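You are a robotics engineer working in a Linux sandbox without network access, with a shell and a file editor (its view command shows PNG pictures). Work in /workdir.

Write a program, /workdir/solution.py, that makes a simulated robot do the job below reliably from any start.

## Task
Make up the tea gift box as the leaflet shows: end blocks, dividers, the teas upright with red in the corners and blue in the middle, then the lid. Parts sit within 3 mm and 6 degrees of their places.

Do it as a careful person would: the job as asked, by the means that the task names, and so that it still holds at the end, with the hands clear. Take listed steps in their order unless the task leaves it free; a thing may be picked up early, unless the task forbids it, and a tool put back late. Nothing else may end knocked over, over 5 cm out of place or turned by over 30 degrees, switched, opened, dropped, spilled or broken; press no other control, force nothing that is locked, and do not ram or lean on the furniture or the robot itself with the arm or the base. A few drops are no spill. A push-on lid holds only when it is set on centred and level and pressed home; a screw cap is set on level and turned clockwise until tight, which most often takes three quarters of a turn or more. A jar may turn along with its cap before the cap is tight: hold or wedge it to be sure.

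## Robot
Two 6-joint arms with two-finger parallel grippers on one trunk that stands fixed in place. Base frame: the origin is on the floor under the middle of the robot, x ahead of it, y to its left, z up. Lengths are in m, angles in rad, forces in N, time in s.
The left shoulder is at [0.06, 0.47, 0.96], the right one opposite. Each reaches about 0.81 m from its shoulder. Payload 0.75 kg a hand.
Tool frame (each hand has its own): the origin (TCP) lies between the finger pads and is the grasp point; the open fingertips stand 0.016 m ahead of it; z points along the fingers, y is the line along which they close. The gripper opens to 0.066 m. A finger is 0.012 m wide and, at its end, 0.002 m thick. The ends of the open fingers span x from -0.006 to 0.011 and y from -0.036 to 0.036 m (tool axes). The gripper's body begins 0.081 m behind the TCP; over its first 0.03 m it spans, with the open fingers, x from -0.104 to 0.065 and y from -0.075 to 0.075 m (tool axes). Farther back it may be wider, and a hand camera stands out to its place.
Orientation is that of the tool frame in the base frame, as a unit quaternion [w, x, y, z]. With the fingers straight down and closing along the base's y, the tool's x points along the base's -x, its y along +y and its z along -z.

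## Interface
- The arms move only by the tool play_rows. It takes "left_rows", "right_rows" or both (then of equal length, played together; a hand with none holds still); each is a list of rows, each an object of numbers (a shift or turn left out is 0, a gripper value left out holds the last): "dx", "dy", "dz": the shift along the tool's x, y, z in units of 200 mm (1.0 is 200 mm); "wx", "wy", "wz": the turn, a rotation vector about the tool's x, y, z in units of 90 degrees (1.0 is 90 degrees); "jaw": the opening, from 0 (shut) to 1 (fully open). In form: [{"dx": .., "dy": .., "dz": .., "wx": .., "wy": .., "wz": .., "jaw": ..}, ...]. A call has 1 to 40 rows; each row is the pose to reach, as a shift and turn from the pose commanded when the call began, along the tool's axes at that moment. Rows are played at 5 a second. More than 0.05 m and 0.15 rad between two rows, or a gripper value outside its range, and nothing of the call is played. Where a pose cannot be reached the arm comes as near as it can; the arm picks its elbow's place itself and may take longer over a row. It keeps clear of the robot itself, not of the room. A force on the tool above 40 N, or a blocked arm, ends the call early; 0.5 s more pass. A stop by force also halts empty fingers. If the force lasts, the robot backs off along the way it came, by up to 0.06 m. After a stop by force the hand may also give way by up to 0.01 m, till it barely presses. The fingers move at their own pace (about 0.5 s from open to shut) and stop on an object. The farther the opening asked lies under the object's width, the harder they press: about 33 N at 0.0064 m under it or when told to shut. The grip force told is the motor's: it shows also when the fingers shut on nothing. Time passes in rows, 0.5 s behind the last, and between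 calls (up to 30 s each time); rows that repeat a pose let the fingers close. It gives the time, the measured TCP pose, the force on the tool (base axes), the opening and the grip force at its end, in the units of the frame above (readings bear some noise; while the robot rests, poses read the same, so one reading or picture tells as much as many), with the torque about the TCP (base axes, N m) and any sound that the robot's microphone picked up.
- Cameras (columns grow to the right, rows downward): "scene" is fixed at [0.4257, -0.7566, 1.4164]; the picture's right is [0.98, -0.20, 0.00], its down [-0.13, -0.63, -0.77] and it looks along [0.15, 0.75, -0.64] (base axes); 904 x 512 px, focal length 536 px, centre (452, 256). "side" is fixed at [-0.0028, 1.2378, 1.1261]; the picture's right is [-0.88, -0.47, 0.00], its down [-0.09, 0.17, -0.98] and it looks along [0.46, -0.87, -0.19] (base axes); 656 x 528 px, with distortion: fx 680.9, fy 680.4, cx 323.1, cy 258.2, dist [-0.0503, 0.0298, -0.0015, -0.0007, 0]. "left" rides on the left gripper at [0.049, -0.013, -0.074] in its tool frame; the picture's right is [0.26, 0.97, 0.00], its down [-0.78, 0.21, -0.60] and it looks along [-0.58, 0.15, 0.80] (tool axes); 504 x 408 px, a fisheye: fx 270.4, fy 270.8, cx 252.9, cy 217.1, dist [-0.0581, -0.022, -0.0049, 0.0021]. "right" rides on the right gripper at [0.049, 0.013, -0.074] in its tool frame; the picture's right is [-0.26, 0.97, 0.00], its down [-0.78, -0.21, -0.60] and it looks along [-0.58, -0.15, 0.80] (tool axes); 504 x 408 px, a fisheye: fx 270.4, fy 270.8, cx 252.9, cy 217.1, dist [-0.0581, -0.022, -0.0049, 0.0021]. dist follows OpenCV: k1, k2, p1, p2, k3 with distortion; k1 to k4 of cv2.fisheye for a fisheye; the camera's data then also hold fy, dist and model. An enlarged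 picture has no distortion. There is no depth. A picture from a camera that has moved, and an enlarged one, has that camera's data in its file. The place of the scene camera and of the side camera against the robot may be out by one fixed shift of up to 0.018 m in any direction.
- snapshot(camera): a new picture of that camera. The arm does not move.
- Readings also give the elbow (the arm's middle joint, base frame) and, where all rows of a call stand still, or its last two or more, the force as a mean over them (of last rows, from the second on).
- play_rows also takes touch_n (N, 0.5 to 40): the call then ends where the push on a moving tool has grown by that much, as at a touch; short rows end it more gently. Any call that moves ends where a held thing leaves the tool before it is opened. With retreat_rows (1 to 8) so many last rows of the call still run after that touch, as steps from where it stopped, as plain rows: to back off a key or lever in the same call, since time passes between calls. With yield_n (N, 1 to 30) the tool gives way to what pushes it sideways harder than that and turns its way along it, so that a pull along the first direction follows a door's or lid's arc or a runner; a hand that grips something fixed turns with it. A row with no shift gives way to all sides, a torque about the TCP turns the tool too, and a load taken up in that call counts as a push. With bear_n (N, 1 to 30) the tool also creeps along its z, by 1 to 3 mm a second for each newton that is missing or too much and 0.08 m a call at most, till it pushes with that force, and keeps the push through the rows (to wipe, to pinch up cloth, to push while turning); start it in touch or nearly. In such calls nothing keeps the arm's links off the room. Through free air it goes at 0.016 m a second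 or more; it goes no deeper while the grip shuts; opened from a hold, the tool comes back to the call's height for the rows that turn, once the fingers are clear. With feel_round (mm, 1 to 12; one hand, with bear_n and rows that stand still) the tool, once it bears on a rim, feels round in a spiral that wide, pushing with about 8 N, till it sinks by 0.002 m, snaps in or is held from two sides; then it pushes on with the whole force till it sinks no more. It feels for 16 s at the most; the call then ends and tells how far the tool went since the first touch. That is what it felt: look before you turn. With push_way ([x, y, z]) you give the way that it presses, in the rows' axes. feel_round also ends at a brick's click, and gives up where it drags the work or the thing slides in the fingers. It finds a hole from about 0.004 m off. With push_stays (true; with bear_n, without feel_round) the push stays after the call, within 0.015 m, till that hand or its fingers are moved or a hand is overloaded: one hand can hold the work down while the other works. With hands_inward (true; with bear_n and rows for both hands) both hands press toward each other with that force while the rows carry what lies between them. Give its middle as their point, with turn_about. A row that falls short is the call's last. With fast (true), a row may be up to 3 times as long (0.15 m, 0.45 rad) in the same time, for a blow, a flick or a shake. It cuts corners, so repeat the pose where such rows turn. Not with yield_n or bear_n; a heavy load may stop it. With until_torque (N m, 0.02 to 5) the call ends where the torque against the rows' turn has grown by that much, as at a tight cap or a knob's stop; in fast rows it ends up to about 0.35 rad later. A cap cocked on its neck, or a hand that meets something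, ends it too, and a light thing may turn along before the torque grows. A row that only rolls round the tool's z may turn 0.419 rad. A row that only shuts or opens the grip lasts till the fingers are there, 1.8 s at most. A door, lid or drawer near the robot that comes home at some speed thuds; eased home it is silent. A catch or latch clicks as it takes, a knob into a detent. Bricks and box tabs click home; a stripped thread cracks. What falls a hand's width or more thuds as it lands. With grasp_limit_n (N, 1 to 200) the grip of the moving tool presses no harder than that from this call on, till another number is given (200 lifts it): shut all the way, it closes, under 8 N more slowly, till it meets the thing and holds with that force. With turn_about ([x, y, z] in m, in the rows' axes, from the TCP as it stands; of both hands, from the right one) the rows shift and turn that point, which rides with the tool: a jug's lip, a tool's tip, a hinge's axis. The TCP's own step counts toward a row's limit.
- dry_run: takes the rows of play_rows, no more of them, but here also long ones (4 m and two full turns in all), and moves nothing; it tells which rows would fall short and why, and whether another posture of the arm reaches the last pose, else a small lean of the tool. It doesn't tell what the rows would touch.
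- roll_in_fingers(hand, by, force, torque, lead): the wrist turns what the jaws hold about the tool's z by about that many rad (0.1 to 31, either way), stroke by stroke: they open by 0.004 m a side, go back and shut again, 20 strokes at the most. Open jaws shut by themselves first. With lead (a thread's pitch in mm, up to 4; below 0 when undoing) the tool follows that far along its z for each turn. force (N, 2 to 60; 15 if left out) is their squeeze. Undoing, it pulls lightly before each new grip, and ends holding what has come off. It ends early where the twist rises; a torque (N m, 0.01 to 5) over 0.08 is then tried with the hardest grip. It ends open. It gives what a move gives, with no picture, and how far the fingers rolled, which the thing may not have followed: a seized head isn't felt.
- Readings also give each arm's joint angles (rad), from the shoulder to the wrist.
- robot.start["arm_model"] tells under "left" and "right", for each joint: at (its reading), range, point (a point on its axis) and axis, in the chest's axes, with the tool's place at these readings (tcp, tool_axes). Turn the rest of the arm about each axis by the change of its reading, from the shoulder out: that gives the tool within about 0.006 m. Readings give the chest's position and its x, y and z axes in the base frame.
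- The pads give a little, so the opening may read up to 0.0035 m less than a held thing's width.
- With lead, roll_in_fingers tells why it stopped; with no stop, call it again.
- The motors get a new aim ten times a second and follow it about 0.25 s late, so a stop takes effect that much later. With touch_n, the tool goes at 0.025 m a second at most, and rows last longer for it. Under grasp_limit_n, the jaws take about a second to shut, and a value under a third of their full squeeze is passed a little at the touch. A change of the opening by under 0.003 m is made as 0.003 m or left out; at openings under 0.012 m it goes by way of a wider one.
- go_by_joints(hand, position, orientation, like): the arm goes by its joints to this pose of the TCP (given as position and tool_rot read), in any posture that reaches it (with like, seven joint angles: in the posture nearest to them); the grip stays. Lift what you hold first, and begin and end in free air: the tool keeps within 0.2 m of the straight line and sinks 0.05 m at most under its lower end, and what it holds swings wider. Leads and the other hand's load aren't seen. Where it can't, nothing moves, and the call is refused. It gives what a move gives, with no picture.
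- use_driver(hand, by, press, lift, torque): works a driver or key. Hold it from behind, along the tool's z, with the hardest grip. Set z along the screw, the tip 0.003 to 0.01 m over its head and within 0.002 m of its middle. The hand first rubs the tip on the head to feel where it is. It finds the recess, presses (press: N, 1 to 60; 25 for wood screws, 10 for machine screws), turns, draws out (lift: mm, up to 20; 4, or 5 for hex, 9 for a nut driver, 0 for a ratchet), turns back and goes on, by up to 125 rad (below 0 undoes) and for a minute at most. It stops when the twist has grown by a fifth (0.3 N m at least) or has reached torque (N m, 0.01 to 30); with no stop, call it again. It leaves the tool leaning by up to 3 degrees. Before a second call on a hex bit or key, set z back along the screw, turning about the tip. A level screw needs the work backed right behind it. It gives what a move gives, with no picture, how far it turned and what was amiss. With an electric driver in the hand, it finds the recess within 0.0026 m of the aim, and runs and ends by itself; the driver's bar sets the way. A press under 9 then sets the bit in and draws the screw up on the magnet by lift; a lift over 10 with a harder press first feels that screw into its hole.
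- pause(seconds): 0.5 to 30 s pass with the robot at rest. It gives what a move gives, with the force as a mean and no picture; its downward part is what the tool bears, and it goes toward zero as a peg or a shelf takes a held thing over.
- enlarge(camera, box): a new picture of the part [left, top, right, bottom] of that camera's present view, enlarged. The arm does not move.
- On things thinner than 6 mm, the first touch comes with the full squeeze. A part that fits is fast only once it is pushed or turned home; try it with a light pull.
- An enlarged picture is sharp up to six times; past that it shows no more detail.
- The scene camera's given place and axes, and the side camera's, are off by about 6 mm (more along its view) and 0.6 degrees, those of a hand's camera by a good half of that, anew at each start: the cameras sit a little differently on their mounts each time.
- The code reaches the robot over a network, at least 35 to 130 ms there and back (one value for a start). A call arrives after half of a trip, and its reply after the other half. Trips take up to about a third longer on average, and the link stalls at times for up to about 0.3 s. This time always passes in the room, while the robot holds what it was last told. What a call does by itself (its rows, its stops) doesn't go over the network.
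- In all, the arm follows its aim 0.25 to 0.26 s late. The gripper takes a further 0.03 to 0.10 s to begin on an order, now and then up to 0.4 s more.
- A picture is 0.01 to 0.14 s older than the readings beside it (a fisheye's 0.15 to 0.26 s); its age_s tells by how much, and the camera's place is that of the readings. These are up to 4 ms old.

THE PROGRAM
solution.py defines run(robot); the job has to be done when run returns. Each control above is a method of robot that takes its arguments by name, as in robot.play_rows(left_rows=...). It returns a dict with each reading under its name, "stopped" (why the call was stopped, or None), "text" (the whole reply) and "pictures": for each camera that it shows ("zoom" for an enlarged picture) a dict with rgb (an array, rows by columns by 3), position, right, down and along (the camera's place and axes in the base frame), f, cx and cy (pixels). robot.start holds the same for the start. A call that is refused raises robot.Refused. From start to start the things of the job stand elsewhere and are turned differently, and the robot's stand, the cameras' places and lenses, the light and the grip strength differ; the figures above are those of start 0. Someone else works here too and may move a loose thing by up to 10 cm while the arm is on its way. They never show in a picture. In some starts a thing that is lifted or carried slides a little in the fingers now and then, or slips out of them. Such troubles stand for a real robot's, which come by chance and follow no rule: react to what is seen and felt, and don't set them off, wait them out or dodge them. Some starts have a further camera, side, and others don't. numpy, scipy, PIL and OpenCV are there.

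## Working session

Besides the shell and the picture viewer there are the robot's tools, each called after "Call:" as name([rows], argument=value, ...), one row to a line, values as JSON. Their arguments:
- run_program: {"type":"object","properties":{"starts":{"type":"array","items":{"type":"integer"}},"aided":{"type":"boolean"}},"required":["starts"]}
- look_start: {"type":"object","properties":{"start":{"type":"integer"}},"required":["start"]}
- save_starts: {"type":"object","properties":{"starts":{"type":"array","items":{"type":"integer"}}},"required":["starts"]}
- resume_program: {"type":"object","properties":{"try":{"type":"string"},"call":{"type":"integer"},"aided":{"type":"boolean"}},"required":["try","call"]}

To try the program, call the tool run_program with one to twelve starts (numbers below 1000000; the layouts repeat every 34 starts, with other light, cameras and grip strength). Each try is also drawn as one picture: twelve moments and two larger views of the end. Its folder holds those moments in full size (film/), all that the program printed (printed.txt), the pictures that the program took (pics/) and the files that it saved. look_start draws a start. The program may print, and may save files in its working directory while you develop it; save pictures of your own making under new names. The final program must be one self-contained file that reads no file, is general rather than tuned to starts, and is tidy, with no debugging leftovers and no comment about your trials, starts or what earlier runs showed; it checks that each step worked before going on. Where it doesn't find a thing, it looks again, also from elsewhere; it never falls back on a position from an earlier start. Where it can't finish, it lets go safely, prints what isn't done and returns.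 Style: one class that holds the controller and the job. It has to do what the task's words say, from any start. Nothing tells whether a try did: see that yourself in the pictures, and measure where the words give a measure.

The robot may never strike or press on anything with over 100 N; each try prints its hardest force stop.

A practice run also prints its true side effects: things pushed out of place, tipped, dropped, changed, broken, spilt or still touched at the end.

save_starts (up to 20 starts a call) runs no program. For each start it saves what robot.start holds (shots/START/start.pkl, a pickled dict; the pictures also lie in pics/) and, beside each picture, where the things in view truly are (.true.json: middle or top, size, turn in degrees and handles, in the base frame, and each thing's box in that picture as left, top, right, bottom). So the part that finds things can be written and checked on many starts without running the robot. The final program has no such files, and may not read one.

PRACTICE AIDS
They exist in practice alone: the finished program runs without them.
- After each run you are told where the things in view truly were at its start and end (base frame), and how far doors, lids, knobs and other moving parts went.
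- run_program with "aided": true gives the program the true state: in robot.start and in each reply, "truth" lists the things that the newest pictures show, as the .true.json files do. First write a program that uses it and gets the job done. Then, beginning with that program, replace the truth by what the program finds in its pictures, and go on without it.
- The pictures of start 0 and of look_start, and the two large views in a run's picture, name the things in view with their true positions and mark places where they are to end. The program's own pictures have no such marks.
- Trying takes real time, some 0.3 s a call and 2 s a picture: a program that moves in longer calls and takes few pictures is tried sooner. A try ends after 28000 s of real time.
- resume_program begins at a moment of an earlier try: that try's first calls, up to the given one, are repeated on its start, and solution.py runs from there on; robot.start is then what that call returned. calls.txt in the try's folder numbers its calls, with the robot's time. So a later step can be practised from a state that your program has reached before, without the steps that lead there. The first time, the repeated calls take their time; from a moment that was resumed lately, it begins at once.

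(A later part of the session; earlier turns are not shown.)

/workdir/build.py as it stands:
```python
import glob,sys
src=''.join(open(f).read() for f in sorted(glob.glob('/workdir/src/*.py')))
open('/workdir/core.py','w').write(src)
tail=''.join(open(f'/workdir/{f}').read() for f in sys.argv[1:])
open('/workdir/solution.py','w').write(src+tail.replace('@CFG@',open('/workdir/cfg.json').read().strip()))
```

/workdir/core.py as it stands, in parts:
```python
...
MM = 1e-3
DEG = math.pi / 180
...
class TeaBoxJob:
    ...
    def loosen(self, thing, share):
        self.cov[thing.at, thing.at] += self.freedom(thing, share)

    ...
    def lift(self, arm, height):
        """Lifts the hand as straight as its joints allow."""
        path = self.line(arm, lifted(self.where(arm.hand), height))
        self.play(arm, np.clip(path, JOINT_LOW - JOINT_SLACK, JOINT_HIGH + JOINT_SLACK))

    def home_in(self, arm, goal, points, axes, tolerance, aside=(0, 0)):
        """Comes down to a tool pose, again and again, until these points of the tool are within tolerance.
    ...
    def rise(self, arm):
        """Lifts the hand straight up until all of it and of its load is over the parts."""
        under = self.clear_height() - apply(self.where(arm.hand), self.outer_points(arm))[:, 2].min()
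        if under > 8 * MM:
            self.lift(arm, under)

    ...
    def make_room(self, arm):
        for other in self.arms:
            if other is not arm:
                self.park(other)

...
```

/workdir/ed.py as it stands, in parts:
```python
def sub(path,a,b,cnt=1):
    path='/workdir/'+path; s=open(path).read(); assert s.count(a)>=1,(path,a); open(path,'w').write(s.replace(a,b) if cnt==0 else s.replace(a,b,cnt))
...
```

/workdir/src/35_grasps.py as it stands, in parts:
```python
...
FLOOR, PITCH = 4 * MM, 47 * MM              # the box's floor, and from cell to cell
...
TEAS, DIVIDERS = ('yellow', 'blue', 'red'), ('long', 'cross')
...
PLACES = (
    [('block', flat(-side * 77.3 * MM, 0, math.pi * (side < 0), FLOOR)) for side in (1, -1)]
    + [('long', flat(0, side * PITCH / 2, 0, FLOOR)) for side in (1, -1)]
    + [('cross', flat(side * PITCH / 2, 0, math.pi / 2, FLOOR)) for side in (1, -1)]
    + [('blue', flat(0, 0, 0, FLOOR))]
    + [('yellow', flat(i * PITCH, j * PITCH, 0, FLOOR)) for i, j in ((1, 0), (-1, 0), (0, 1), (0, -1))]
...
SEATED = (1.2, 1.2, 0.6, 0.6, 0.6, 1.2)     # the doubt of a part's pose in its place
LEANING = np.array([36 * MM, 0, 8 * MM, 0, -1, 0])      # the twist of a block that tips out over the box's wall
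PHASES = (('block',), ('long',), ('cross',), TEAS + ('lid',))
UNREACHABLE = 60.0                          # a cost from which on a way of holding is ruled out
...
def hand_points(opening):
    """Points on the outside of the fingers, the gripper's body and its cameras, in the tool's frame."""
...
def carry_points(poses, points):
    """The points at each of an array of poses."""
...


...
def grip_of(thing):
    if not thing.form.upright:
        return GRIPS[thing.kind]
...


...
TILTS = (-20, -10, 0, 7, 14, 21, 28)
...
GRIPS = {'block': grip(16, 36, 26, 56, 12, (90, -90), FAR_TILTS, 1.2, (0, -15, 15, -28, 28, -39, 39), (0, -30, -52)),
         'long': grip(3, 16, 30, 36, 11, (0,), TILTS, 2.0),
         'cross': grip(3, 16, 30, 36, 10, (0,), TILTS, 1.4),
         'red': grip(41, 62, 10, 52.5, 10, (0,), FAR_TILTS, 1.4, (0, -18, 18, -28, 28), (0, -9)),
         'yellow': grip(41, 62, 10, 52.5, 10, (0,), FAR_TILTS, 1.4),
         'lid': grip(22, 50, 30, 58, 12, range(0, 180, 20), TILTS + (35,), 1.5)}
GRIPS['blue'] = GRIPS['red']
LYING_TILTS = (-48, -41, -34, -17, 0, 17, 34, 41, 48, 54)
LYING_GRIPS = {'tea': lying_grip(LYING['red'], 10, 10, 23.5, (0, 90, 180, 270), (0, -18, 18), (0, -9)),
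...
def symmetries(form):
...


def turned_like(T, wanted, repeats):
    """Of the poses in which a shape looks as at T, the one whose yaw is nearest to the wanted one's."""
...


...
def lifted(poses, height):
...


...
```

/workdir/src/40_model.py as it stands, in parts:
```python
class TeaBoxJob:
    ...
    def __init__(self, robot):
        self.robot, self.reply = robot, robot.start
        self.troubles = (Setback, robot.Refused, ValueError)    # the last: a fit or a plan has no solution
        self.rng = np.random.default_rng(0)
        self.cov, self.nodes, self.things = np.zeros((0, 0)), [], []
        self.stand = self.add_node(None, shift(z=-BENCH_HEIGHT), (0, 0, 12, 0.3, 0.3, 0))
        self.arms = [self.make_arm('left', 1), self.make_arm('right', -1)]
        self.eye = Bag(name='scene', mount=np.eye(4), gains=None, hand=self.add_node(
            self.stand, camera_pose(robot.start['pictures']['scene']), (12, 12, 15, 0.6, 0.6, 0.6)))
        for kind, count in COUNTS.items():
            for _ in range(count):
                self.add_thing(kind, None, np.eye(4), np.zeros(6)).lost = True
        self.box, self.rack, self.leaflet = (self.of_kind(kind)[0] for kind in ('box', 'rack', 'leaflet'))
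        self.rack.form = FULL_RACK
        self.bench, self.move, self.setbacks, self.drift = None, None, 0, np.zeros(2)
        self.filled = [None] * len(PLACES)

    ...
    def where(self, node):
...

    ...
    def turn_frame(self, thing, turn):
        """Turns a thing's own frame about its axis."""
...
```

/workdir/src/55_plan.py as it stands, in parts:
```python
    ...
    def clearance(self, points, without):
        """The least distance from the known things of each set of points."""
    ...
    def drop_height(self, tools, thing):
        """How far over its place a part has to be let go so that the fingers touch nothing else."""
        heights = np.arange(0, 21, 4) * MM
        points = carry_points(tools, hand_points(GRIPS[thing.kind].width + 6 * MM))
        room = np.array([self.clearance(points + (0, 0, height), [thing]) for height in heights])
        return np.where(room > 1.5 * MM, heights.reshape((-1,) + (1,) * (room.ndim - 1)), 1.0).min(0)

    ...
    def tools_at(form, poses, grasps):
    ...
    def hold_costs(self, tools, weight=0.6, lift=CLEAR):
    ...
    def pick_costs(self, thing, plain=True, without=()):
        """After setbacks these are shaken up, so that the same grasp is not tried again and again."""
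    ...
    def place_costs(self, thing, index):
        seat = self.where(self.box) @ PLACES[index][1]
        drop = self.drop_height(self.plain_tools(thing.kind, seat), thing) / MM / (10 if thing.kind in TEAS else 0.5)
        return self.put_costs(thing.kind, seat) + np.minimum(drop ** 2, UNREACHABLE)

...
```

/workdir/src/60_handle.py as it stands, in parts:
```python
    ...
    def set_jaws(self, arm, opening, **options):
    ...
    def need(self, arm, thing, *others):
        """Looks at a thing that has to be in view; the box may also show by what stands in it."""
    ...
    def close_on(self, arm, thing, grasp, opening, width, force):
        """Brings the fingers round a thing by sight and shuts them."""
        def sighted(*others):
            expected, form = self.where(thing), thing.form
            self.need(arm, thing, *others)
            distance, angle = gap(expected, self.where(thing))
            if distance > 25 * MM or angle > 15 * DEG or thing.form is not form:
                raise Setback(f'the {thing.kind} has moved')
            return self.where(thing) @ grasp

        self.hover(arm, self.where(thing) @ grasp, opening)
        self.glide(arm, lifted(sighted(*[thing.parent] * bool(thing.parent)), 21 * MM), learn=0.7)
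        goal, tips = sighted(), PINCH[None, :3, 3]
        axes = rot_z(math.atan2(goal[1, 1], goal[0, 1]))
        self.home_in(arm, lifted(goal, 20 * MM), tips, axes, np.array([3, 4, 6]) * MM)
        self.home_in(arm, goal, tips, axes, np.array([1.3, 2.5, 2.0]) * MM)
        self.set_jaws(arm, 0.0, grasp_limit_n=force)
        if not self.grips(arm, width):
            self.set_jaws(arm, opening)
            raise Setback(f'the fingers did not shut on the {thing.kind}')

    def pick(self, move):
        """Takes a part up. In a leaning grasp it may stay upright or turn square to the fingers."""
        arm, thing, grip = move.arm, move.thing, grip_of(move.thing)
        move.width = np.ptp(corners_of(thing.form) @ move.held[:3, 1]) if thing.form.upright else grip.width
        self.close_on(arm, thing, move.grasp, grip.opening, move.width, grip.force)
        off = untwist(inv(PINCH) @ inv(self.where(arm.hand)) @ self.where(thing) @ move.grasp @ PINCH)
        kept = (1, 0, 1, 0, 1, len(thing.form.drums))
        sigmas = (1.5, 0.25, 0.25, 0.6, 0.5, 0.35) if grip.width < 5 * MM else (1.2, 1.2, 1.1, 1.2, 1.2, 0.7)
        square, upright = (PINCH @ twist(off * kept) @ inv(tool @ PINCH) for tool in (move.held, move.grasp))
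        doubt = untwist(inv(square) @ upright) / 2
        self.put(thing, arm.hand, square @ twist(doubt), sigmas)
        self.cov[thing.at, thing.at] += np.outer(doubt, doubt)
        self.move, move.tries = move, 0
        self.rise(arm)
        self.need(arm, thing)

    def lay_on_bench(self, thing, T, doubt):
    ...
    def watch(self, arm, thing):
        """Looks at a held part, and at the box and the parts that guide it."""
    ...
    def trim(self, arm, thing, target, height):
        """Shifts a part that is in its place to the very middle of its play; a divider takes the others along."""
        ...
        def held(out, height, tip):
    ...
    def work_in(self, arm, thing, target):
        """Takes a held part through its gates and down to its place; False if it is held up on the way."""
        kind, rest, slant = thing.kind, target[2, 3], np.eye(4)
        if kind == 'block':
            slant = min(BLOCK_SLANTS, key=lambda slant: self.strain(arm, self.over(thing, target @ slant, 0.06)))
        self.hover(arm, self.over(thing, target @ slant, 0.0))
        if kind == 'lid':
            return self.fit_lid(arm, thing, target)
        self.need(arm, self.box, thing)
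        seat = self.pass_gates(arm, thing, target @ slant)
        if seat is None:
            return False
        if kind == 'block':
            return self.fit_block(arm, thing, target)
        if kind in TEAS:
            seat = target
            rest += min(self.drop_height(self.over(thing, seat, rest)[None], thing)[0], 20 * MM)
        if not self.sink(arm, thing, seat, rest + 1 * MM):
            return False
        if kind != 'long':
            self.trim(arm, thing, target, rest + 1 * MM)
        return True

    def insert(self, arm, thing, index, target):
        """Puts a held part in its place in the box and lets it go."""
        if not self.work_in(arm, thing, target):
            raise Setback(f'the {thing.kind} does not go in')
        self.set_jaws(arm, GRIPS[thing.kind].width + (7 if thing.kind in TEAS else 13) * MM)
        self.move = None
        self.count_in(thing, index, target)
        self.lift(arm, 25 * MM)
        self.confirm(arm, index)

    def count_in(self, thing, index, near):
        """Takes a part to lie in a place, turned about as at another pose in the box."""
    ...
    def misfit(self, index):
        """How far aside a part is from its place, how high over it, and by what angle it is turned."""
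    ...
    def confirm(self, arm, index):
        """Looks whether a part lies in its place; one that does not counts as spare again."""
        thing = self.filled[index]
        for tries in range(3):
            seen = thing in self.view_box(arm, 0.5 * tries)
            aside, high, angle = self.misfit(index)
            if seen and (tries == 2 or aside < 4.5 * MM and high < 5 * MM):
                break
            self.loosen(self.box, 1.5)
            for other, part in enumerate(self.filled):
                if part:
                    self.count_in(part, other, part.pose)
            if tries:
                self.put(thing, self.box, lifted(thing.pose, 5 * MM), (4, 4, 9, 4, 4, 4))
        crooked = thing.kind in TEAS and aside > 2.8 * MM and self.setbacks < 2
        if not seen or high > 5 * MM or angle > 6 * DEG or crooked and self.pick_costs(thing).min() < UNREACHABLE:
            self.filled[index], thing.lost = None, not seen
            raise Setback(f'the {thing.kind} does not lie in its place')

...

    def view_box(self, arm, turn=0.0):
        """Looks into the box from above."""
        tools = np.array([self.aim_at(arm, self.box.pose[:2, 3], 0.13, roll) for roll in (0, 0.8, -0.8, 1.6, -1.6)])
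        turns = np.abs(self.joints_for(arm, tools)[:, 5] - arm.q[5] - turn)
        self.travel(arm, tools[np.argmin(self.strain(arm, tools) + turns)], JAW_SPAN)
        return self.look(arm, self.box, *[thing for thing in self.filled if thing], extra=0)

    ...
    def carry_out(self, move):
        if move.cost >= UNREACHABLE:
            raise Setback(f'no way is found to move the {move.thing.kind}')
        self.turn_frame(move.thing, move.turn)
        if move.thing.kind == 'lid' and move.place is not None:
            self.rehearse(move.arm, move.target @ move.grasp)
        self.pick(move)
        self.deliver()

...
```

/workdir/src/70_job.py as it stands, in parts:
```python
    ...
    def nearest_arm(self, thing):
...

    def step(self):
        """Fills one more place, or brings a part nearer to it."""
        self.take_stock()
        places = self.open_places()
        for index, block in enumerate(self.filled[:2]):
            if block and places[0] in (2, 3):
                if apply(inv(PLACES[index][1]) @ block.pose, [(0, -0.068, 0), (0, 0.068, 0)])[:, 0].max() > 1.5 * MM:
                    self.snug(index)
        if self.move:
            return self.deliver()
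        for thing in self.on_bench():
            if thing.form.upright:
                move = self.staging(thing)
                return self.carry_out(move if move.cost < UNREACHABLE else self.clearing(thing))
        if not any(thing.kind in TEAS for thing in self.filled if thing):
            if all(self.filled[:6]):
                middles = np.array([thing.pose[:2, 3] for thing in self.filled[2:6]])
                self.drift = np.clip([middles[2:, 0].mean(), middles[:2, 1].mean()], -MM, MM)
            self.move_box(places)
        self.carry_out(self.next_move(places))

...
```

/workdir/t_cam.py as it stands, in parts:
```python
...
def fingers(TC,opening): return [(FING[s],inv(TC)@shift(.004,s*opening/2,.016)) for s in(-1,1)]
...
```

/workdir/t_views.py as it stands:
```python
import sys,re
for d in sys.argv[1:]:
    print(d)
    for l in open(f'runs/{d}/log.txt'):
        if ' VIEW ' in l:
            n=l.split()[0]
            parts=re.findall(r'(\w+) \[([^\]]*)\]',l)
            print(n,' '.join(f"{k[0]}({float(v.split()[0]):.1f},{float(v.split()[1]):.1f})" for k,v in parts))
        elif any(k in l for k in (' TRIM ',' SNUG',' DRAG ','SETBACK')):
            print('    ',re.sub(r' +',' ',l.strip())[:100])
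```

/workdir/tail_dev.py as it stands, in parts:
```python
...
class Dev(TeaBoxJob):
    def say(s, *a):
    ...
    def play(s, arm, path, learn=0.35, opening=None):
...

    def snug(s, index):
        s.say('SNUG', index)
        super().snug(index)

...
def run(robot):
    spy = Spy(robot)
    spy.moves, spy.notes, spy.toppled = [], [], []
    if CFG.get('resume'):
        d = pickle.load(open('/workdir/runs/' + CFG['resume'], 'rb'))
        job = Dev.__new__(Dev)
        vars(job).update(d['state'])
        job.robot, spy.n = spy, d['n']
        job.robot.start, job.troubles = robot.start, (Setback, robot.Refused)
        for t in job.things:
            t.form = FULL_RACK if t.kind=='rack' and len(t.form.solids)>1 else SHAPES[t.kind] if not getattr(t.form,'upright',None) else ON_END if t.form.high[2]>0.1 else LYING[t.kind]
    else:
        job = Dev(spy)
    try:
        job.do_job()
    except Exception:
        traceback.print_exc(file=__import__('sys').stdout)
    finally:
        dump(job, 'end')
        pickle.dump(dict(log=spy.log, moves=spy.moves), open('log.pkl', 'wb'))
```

```bash
cd /workdir && sed -n 140,172p src/45_look.py; python t_views.py 042_start148 042_start158 | grep -v TRIM | tail -40; cat t_true.py; cat true042.txt | head -3
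```

```text
        middles = [(apply(back @ self.where(thing), thing.form.middle), thing) for thing in self.things
                   if not thing.lost and thing not in focus and thing.kind != 'leaflet']
        near = [(np.linalg.norm(at) / math.sqrt(thing.form.radius), thing) for at, thing in middles
                if at[2] > 0.03 and inside(view, project(view, at), -view.f * thing.form.radius / at[2] / 2)]
        for thing in list(focus) + [thing for _, thing in sorted(near, key=lambda pair: pair[0])]:
            if len(seen) >= len(focus) + extra:
                break
            found = self.check(arm, view, thing)
            if found:
                seen.append(thing)
            elif found is False and thing.parent is None and thing not in sure:
                if self.detect(arm, view, thing, within=0.16):
                    seen.append(thing)
                elif thing is not self.box and np.linalg.norm(apply(back, thing.pose[:3, 3])) < 0.32:
                    thing.lost = True
        return seen

    def look(self, arm, *focus, extra=2):
        """Looks with a hand's camera, and at the box with the scene camera too; gives what was seen."""
        seen = []
        self.settle()
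        if self.box in focus:
            view = self.overview(apply(self.box.pose, (0, 0, 45 * MM)), 0.12)
            order = sorted(focus, key=lambda thing: (thing is not self.box, thing.parent is not self.box))
            seen = [thing for thing in order if self.check(self.eye, view, thing)]
        return seen + self.follow(arm, self.enter(arm, self.photograph(arm)), focus, extra, seen)

    def detections(self, arm, view, thing, within=math.inf):
        """Fits of a thing wherever its outline shows on the bench and nothing else is known to be."""
        def taken(T):
            return any(flat_distance(other.form, other.pose, T[None, :3, 3]) < 2 * MM
                       for other in self.on_bench() if other is not thing)

     #67 t=120 DRAG [ 0.6 -0.02] 17.791521308259696 -> [ 0.57 -0.05] -44.516306934118624
#128 b(-0.4,0.1)
#198 b(0.4,0.5) b(-0.4,0.4)
     #198 t=284 DRAG [ 0.57 -0.05] -44.459956950716936 -> [0.5 0.07] 9.247364185243532
#285 b(1.0,0.1) b(-0.5,-0.1) l(0.6,0.2)
     #285 t=406 DRAG [0.51 0.07] 8.9369503426744 -> [0.51 0.11] -11.068822333373037
#353 b(-0.3,-0.1) b(-0.2,-0.7) l(0.9,0.0) l(0.1,-0.0)
#418 b(-0.2,0.0) b(-0.5,-0.9) l(0.9,0.2) l(0.6,-0.1) c(-0.4,0.6)
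#465 b(-0.2,0.1) b(-0.4,-0.9) l(0.3,0.1) l(-0.4,0.0) c(-0.2,0.3) c(-0.3,0.3)
     #488 t=634 DRAG [0.52 0.11] -11.202871542118356 -> [ 0.47 -0.05] -48.760893029983656
#570 b(-0.2,0.1) b(-0.4,-0.7) l(0.1,0.1) l(-0.4,0.0) c(0.2,-0.1) c(-0.5,0.1) b(0.5,-0.9)
#622 b(-0.3,-0.1) b(-0.3,-0.7) l(0.0,0.0) l(-0.6,0.0) c(0.3,-0.3) c(-0.2,-0.1) b(0.3,-0.9) y(-0.1,-0.2)
#688 b(-0.6,-0.1) b(-0.2,-0.6) l(0.1,-0.1) l(0.3,0.0) c(-0.3,0.3) c(0.2,0.8) b(0.2,-0.9) y(1.7,0.0) y(-0.0,0.1)
#749 b(-0.7,-0.2) b(-0.1,-0.7) l(0.4,-0.1) l(0.3,-0.0) c(0.1,0.2) c(0.2,0.8) b(0.2,-0.6) y(1.9,0.0) y(0.1,0.0) y(-0.1,0.2)
#835 b(-0.7,-0.2) b(-0.1,-0.4) l(0.4,-0.0) l(0.5,-0.0) c(0.0,0.6) c(0.1,0.9) b(0.6,-0.9) y(-0.2,-0.5) y(2.1,0.1) y(-0.3,-0.1) y(-0.1,0.3)
#890 b(-0.5,-0.2) b(-0.1,-0.2) l(0.5,-0.1) l(0.5,-0.0) c(0.1,0.6) c(0.1,0.9) b(0.5,-1.0) y(-0.2,-0.6) y(2.7,0.0) y(-0.4,-0.2) y(-0.1,0.3) r(-0.4,-0.3)
#942 b(-0.4,-0.1) b(0.1,-0.2) l(0.5,-0.1) l(0.5,-0.0) c(0.1,0.6) c(0.1,1.0) b(0.5,-1.1) y(-0.2,-0.7) y(2.7,0.1) y(-0.4,-0.3) y(-0.0,0.2) r(-1.5,-0.1) r(-0.4,-0.3)
#996 b(-0.4,-0.1) b(0.2,-0.3) l(0.5,-0.1) l(0.5,-0.0) c(0.1,0.6) c(0.1,1.0) b(0.6,-1.0) y(-0.2,-1.0) y(2.7,0.1) y(-0.5,-0.2) y(-0.0,0.2) r(0.4,-0.4) r(-1.4,-0.7) r(-0.3,-0.6)
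#1067 b(-0.4,0.0) b(0.2,-0.3) l(0.5,-0.1) l(0.5,-0.0) c(0.1,0.6) c(0.1,1.0) b(0.7,-0.9) y(-0.3,-0.9) y(2.5,-0.1) y(-0.5,-0.2) y(0.0,0.2) r(0.3,-0.2) r(-1.5,-0.7) r(0.2,-1.0) r(-0.2,-0.6)
#1110 b(-0.6,0.0) b(0.2,-0.2) l(0.5,-0.1) l(0.5,-0.0) c(0.1,0.6) c(0.1,1.0) b(0.6,-1.0) y(-0.1,-1.0) y(2.5,-0.0) y(-0.4,-0.3) y(-0.0,0.2) r(0.0,-0.6) r(-1.0,-0.5) r(-0.3,-1.7) r(-0.2,-0.5) l(1.0,-1.1)
042_start158
     #43 t=79 DRAG [0.42 0.15] -84.44690230723485 -> [0.42 0.1 ] -26.675457897914068
#106 b(0.1,-0.4)
#173 b(-0.4,-0.5) b(-0.1,-0.8)
#233 b(0.9,-0.7) b(-0.1,0.3) l(1.0,-0.0)
#295 b(0.4,-0.8) b(-0.1,0.2) l(1.1,0.0) l(0.2,-0.8)
#349 b(-0.2,-0.0) b(-0.3,-0.4) l(0.4,0.3) l(-0.3,0.2) c(-0.1,-0.1)
#409 b(-0.4,-0.0) b(-0.3,-0.3) l(0.1,-0.3) l(0.1,-0.2) c(1.1,0.6) c(-0.1,-0.3)
     #455 t=547 DRAG [0.41 0.11] -23.816751663599856 -> [ 0.39 -0.01] -4.578970614674572
     #518 t=616 SETBACK the blue does not go in
#617 b(0.4,-0.1) b(-0.1,-0.2) l(-0.2,-0.2) l(0.5,0.0) c(0.5,0.4) c(0.2,-0.2) b(-0.1,1.1)
#669 b(0.1,-0.0) b(-0.1,-0.1) l(-0.2,-0.1) l(0.5,-0.1) c(0.5,0.4) c(0.2,-0.1) b(-0.7,1.0) y(-0.8,-0.2)
#712 b(0.5,-0.4) b(-0.1,-0.1) l(-0.1,-0.1) l(0.5,-0.2) c(0.5,0.4) c(0.4,-0.0) b(-0.5,0.8) y(-0.8,0.7) y(-0.7,-0.3)
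#764 b(-0.1,-0.4) b(-0.1,-0.0) l(0.3,-0.1) l(0.5,-0.3) c(0.5,0.4) c(0.3,-0.1) b(-0.7,0.7) y(-1.0,1.0) y(-0.3,0.9) y(-0.8,-0.1)
#840 b(-0.6,-0.8) b(-0.1,0.0) l(0.3,-0.2) l(0.5,-0.5) c(0.7,0.2) c(0.3,-0.1) b(-1.8,0.7) y(-1.8,1.8) y(-1.0,0.9) y(-1.0,1.2) y(-0.9,-0.1)
#895 b(-0.3,-0.8) b(-0.1,0.1) l(0.3,-0.2) l(0.5,-0.5) c(0.8,0.2) c(0.3,-0.0) b(-1.8,0.6) y(-2.0,1.7) y(-0.7,0.3) y(-1.4,1.2) y(-0.8,-0.1) r(-1.1,-0.5)
#951 b(-0.4,-0.9) b(-0.2,0.1) l(0.3,-0.2) l(0.5,-0.5) c(0.8,0.2) c(0.3,-0.0) b(-1.9,0.9) y(-2.1,1.8) y(-0.7,0.4) y(-1.6,1.4) y(-0.9,0.1) r(1.6,-1.1) r(-1.2,-0.6)
#995 b(-0.2,-0.6) b(0.3,0.4) l(0.3,-0.2) l(0.5,-0.5) c(0.8,0.2) c(0.3,-0.1) b(-1.9,0.9) y(-2.6,1.7) y(-1.2,0.1) y(-2.0,1.5) y(-0.9,0.2) r(1.4,-1.4) r(-0.3,-0.3) r(-1.3,-0.6)
#1062 b(-0.3,-0.6) b(0.2,0.2) l(0.3,-0.2) l(0.5,-0.5) c(0.8,0.2) c(0.3,-0.1) b(-1.9,1.2) y(-3.2,1.6) y(-1.4,0.1) y(-1.9,1.5) y(-0.9,0.1) r(1.1,-0.3) r(1.5,-1.3) r(-0.5,-0.4) r(-1.1,-0.7)
#1103 b(-0.3,-0.6) b(0.1,0.4) l(0.3,-0.2) l(0.5,-0.5) c(0.8,0.2) c(0.3,-0.1) b(-1.8,1.0) y(-2.7,1.6) y(-1.4,0.2) y(-1.3,1.3) y(-0.8,0.0) r(0.5,-0.3) r(2.2,-1.5) r(-0.3,-0.5) r(-1.1,-0.9) l(-0.4,-0.1)
import sys,math,numpy as np
# lines: start | box x y yaw | 15 pairs (mm) in the order printed: 2 blocks, long cross long cross, 9 teas
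def rot(a): return np.array([[math.cos(a),-math.sin(a)],[math.sin(a),math.cos(a)]])
kinds='B B L C L C r y r y b y r y r'.split()
nom={'B':[(77.3,0),(-77.3,0)],'L':[(0,23.5),(0,-23.5)],'C':[(23.5,0),(-23.5,0)],'b':[(0,0)],
     'r':[(i*47,j*47) for i in(1,-1) for j in(1,-1)],'y':[(47,0),(-47,0),(0,47),(0,-47)]}
for l in sys.stdin:
    v=[float(x) for x in l.split()]
    if not v: continue
    s,b,yaw,p=int(v[0]),np.array(v[1:3]),math.radians(v[3]),np.array(v[4:]).reshape(-1,2)
    q=(p-b)@rot(yaw); e=np.array([min((q[i]-n for n in np.array(nom[k])),key=np.linalg.norm) for i,k in enumerate(kinds)])
    d=np.linalg.norm(e,axis=1); i=d.argmax()
    print(s,f'max {d[i]:.1f} ({kinds[i]} {e[i].round(1)}) next {np.sort(d)[-2]:.1f} mean offset {e.mean(0).round(1)}')
147 358 61 -174 281 52 434 71 355 85 334 59 360 38 381 64 316 9 312 57 409 20 405 67 357 60 362 15 401 114 354 109 307 104
148 470 -48 -48 419 8 522 -105 453 -65 486 -66 488 -33 455 -32 537 -52 440 -16 466 -114 435 -80 471 -49 505 -17 474 17 501 -84 404 -46
149 376 -28 108 352 45 400 -102 398 -21 368 -6 354 -35 383 -50 436 -58 332 -43 315 2 421 -14 376 -28 388 -71 407 31 361 16 346 -88
```

```bash
cd /workdir && cp -r src old/src_043pre && cat ed.py && cat > /tmp/e.py <<'EOF'
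from ed import *
sub('src/55_plan.py', "heights = np.arange(0, 21, 4) * MM", "heights = np.arange(0, 29, 4) * MM")
sub('src/55_plan.py', "np.minimum(drop ** 2, UNREACHABLE)", "np.where(drop > 2.2, UNREACHABLE, drop ** 2)")
sub('src/60_handle.py', "[None], thing)[0], 20 * MM)", "[None], thing)[0], 28 * MM)")
sub('src/35_grasps.py', """LYING_TILTS = """, """TOP_GRIPS = {'block': grip(16, 22, 20, 56, 5, (90, -90), TILTS + (35,), 1.2, (0,), (-19, 19)),
             'yellow': grip(41, 48, 9, 52.5, 6, (0,), TILTS + (35,), 1.4),
             **dict.fromkeys(('red', 'blue'), grip(41, 46, 9, 52.5, 4.5, (0,), TILTS + (35,), 1.4))}
LYING_TILTS = """)
sub('src/60_handle.py', """        self.home_in(arm, lifted(goal, 20 * MM), tips, axes, np.array([3, 4, 6]) * MM)
""", """        height, tolerance = (20, (3, 4, 6)) if opening - width > 10 * MM else (10, (0.7, 2, 2))
        self.home_in(arm, lifted(goal, height * MM), tips, axes, np.array(tolerance) * MM)
""")
sub('src/60_handle.py', '''    def pick(self, move):
        """Takes a part up. In a leaning grasp it may stay upright or turn square to the fingers."""
        arm, thing, grip = move.arm, move.thing, grip_of(move.thing)
''', '''    def take_hold(self, move, grip):
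        """Grips a part. In a leaning grasp it may stay upright or turn square to the fingers."""
        arm, thing = move.arm, move.thing
''')
sub('src/60_handle.py', """        self.move, move.tries = move, 0
        self.rise(arm)
        self.need(arm, thing)
""", """        self.move, move.tries = move, 0
""")
sub('src/60_handle.py', """        self.pick(move)
""", """        self.take_hold(move, grip_of(move.thing))
        self.rise(move.arm)
        self.need(move.arm, move.thing)
""")
sub('src/60_handle.py', """        self.set_jaws(arm, GRIPS[thing.kind].width + (7 if thing.kind in TEAS else 13) * MM)
        self.move = None
        self.count_in(thing, index, target)
        self.lift(arm, 25 * MM)
        self.confirm(arm, index)
""", """        self.let_go(index, target, GRIPS[thing.kind].width + (7 if thing.kind in TEAS else 13) * MM)
        self.confirm(arm, index)

    def let_go(self, index, target, opening):
        arm, thing = self.move.arm, self.move.thing
        self.set_jaws(arm, opening)
        self.move = None
        self.count_in(thing, index, target)
        self.lift(arm, 25 * MM)
""")
sub('src/60_handle.py', """        crooked = thing.kind in TEAS and aside > 2.8 * MM and self.setbacks < 2
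        if not seen or high > 5 * MM or angle > 6 * DEG or crooked and self.pick_costs(thing).min() < UNREACHABLE:
""", """        if not seen or high > 5 * MM or angle > 6 * DEG:
""")
sub('src/60_handle.py', '''    def view_box(self''', '''    def centre(self, index):
        """Lifts a part that is in its place a little, by its very top, and sets it in the middle of its play."""
        thing = self.filled[index]
        grip = TOP_GRIPS[thing.kind]
        tools = self.tools_at(thing.form, self.where(thing), grip.tools)
        room = self.clearance(carry_points(lifted(tools, -2.5 * MM), hand_points(grip.opening)), [thing])
        costs = self.hold_costs(tools, grip.weight) + grip.cost + 2 * (np.maximum(2 * MM - room, 0) / MM) ** 2
        if costs.min() >= UNREACHABLE:
            return
        side, turn, best = np.unravel_index(costs.argmin(), costs.shape)
        self.turn_frame(thing, symmetries(thing.form)[turn])
        arm, target = self.arms[side], turned_like(PLACES[index][1], thing.pose, thing.form.repeats)
        self.take_hold(Bag(arm=arm, thing=thing, grasp=grip.tools[best], held=grip.held[best]), grip)
        try:
            self.lift(arm, 5 * MM)
            self.watch(arm, thing)
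            self.trim(arm, thing, target, FLOOR + 3 * MM)
        finally:
            self.let_go(index, target, grip.opening)

    def view_box(self''')
sub('src/70_job.py', '''    def step(self):''', '''    def look_over(self):
        """Measures the parts from two sides before the lid hides them, and centres one that is near the limit."""
        arm = self.nearest_arm(self.box)
        self.make_room(arm)
        for thing in self.filled[:-1]:
            self.loosen(thing, 0.8)
        for turn in (3, -3):
            self.view_box(arm, turn)
        aside, index = max((self.misfit(index)[0], index) for index, thing in enumerate(self.filled[:-1])
                           if thing.kind in TOP_GRIPS and self.centred.count(index) < 2)
        self.ready = aside < NEAR_LIMIT or len(self.centred) > 4
        if not self.ready:
            self.centred.append(index)
            self.centre(index)

    def step(self):''')
sub('src/70_job.py', """        if not any(thing.kind in TEAS for thing in self.filled if thing):""", """        if all(self.filled[:-1]) and not self.ready and self.setbacks < 3:
            return self.look_over()
        if not any(thing.kind in TEAS for thing in self.filled if thing):""")
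sub('src/40_model.py', "self.filled = [None] * len(PLACES)", "self.filled, self.centred, self.ready = [None] * len(PLACES), [], False")
sub('src/35_grasps.py', "LEANING = ", "NEAR_LIMIT = 2.2 * MM                       # a part that is seen farther off its place is centred again\nLEANING = ")
sub('tail_dev.py', "    def snug(s, index):", """    def centre(s, index):
        t = s.filled[index]
        s.say('NOTE centre', t.kind, index, (t.pose - PLACES[index][1])[:2, 3] / MM)
        s.seat = None
        super().centre(index)

    def take_hold(s, m, grip):
        s.grasp = m.grasp
        if grip is TOP_GRIPS.get(m.thing.kind):
            T = m.thing.pose @ m.grasp
            s.say('NOTE top grip', m.arm.name, f'tilt {math.acos(-m.grasp[2, 2]) / DEG:.0f} closing', T[:2, 1])
        super().take_hold(m, grip)

    def snug(s, index):""")
sub('tail_dev.py', "        job.robot, spy.n = spy, d['n']\n", """        job.robot, spy.n = spy, d['n']
        vars(job).setdefault('centred', []); vars(job).setdefault('ready', False)
""")
EOF
PYTHONPATH=. python /tmp/e.py && echo '{"resume":"042_start158/st/step1062.pkl"}' > cfg.json && python build.py tail.py tail_dev.py && python -c "import solution" && ls runs/042_start158/st | grep step | tail -3; tail -3 runs/042_start158/calls.txt; sed -n 1060,1064p runs/042_start158/calls.txt | cut -c1-150
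```

```text
def sub(path,a,b,cnt=1):
    path='/workdir/'+path; s=open(path).read(); assert s.count(a)>=1,(path,a); open(path,'w').write(s.replace(a,b) if cnt==0 else s.replace(a,b,cnt))
def cut(path,a,b,new):
    path='/workdir/'+path; s=open(path).read(); i=s.index(a); j=len(s) if b is None else s.index(b,i+1); open(path,'w').write(s[:i]+new+s[j:])
step0951.pkl
step0995.pkl
step1062.pkl
1102 1110.9 s enlarge
1103 1111.2 s enlarge
1104 1116.5 s play_rows
1060 1054.5 s pause
1061 1054.6 s enlarge
1062 1054.8 s enlarge
1063 1061.8 s play_rows
1064 1067.4 s play_rows
```

Call:
resume_program(try="042_start158", call=1062)

```text
start 158: the program ran to its end; ended at 1064 s after 4 calls; force stops 0; side effects: none; picture: runs/043_start158/film.png
truly, at the start (base frame, m): tea gift box middle [0.414, 0.158, 0.76], turned -84.0 degrees; grooved end block middle [0.559, -0.026, 0.768], turned -105.0 degrees; grooved end block middle [0.518, -0.083, 0.768], turned -85.0 degrees; long divider middle [0.345, 0.401, 0.768], turned -90.0 degrees; cross divider middle [0.377, 0.401, 0.768], turned -90.0 degrees; long divider middle [0.409, 0.401, 0.768], turned -90.0 degrees; cross divider middle [0.441, 0.401, 0.768], turned -90.0 degrees; little tea carton middle [0.532, -0.258, 0.766], turned -70.0 degrees; tea tube middle [0.406, -0.278, 0.766], turned 5.0 degrees; little tea carton middle [0.31, -0.07, 0.766], turned 100.0 degrees; tea tube middle [0.606, -0.217, 0.766], turned -120.0 degrees; little tea carton middle [0.442, -0.165, 0.766], turned -17.0 degrees; tea tube middle [0.515, -0.187, 0.766], turned 72.0 degrees; little tea carton middle [0.549, -0.328, 0.766], turned -140.0 degrees; tea tube middle [0.46, -0.369, 0.766], turned 142.0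 degrees; little tea carton middle [0.35, 0.012, 0.766], turned -120.0 degrees
truly, at the end (base frame, m): tea gift box middle [0.399, 0.007, 0.76], turned -3.0 degrees; grooved end block middle [0.322, 0.011, 0.772], turned 177.0 degrees; grooved end block middle [0.476, 0.002, 0.772], turned -3.0 degrees; long divider middle [0.396, -0.017, 0.762], turned -4.0 degrees; cross divider middle [0.375, 0.008, 0.762], turned -93.0 degrees; long divider middle [0.399, 0.03, 0.762], turned -3.0 degrees; cross divider middle [0.421, 0.005, 0.762], turned -93.0 degrees; little tea carton middle [0.354, 0.057, 0.77], turned -94.0 degrees; tea tube middle [0.443, 0.005, 0.77], turned 9.0 degrees; little tea carton middle [0.449, 0.052, 0.77], turned -3.0 degrees; tea tube middle [0.401, 0.053, 0.77], turned -71.0 degrees; little tea carton middle [0.398, 0.005, 0.77], turned -4.0 degrees; tea tube middle [0.351, 0.01, 0.77], turned 77.0 degrees; little tea carton middle [0.445, -0.044, 0.77], turned 177.0 degrees; tea tube middle [0.396, -0.041, 0.77], turned 176.0 degrees; little tea carton middle [0.348, -0.039, 0.77], turned 176.0 degrees
Traceback (most recent call last):
  File "solution.py", line 2363, in run
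    job.do_job()
    ~~~~~~~~~~^^
  File "solution.py", line 2100, in do_job
    self.step()
    ~~~~~~~~~^^
  File "solution.py", line 2345, in step
    super().step()
    ~~~~~~~~~~~~^^
  File "solution.py", line 2073, in step
    return self.look_over()
           ~~~~~~~~~~~~~~^^
  File "solution.py", line 2050, in look_over
    self.view_box(arm, turn)
    ~~~~~~~~~~~~~^^^^^^^^^^^
  File "solution.py", line 2274, in view_box
    r = super().view_box(arm, *a)
  File "solution.py", line 1952, in view_box
    return self.look(arm, self.box, *[thing for thing in self.filled if thing], extra=0)
           ~~~~~~~~~^^^^^^^^^^^^^^^^^^^^^^^^^^^^^^^^^^^^^^^^^^^^^^^^^^^^^^^^^^^^^^^^^^^^
  File "solution.py", line 1093, in look
    view = self.overview(apply(self.box.pose, (0, 0, 45 * MM)), 0.12)
  File "solution.py", line 2180, in overview
    v = super().overview(point, radius)
  File "solution.py", line 952, in overview
    eye, whole = self.eye, self.robot.start['pictures']['scene']
                           ~~~~~~~~~~~~~~~~~~~~~~~~~~~~^^^^^^^^^
KeyError: 'scene'
```

```bash
cd /workdir && cat > /tmp/e.py <<'EOF'
from ed import *
sub('tail_dev.py', "job.robot.start, job.troubles = robot.start,", "job.robot.start, job.troubles = robot.snapshot(camera='scene'),")
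EOF
PYTHONPATH=. python /tmp/e.py && python build.py tail.py tail_dev.py
```

```text
(no output)
```

Call:
resume_program(try="042_start158", call=1062)

```text
start 158: the program ran to its end; ended at 1327 s after 205 calls; force stops 0; side effects: none; picture: runs/044_start158/film.png
truly, at the start (base frame, m): tea gift box middle [0.414, 0.158, 0.76], turned -84.0 degrees; grooved end block middle [0.559, -0.026, 0.768], turned -105.0 degrees; grooved end block middle [0.518, -0.083, 0.768], turned -85.0 degrees; long divider middle [0.345, 0.401, 0.768], turned -90.0 degrees; cross divider middle [0.377, 0.401, 0.768], turned -90.0 degrees; long divider middle [0.409, 0.401, 0.768], turned -90.0 degrees; cross divider middle [0.441, 0.401, 0.768], turned -90.0 degrees; little tea carton middle [0.532, -0.258, 0.766], turned -70.0 degrees; tea tube middle [0.406, -0.278, 0.766], turned 5.0 degrees; little tea carton middle [0.31, -0.07, 0.766], turned 100.0 degrees; tea tube middle [0.606, -0.217, 0.766], turned -120.0 degrees; little tea carton middle [0.442, -0.165, 0.766], turned -17.0 degrees; tea tube middle [0.515, -0.187, 0.766], turned 72.0 degrees; little tea carton middle [0.549, -0.328, 0.766], turned -140.0 degrees; tea tube middle [0.46, -0.369, 0.766], turned 142.0 degrees; little tea carton middle [0.35, 0.012, 0.766], turned -120.0 degrees
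truly, at the end (base frame, m): tea gift box middle [0.401, 0.009, 0.76], turned -4.0 degrees; grooved end block middle [0.324, 0.015, 0.772], turned 176.0 degrees; little tea carton middle [0.361, 0.059, 0.77], turned -94.0 degrees; little tea carton middle [0.403, 0.007, 0.77], turned -5.0 degrees; tea tube middle [0.358, 0.011, 0.77], turned 77.0 degrees; little tea carton middle [0.446, -0.044, 0.77], turned 176.0 degrees; tea tube middle [0.4, -0.04, 0.77], turned 175.0 degrees; little tea carton middle [0.354, -0.034, 0.77], turned 176.0 degrees; tea box lid middle [0.402, 0.009, 0.796], turned 176.0 degrees; divider holder middle [0.382, 0.402, 0.749], turned -90.0 degrees; long rule holder middle [0.5, -0.8, 0.749], turned -90.0 degrees; sticker roll middle [0.37, 0.97, 0.751], turned -90.0 degrees
Setback: the fingers did not shut on the yellow
The gift box is made up.
```

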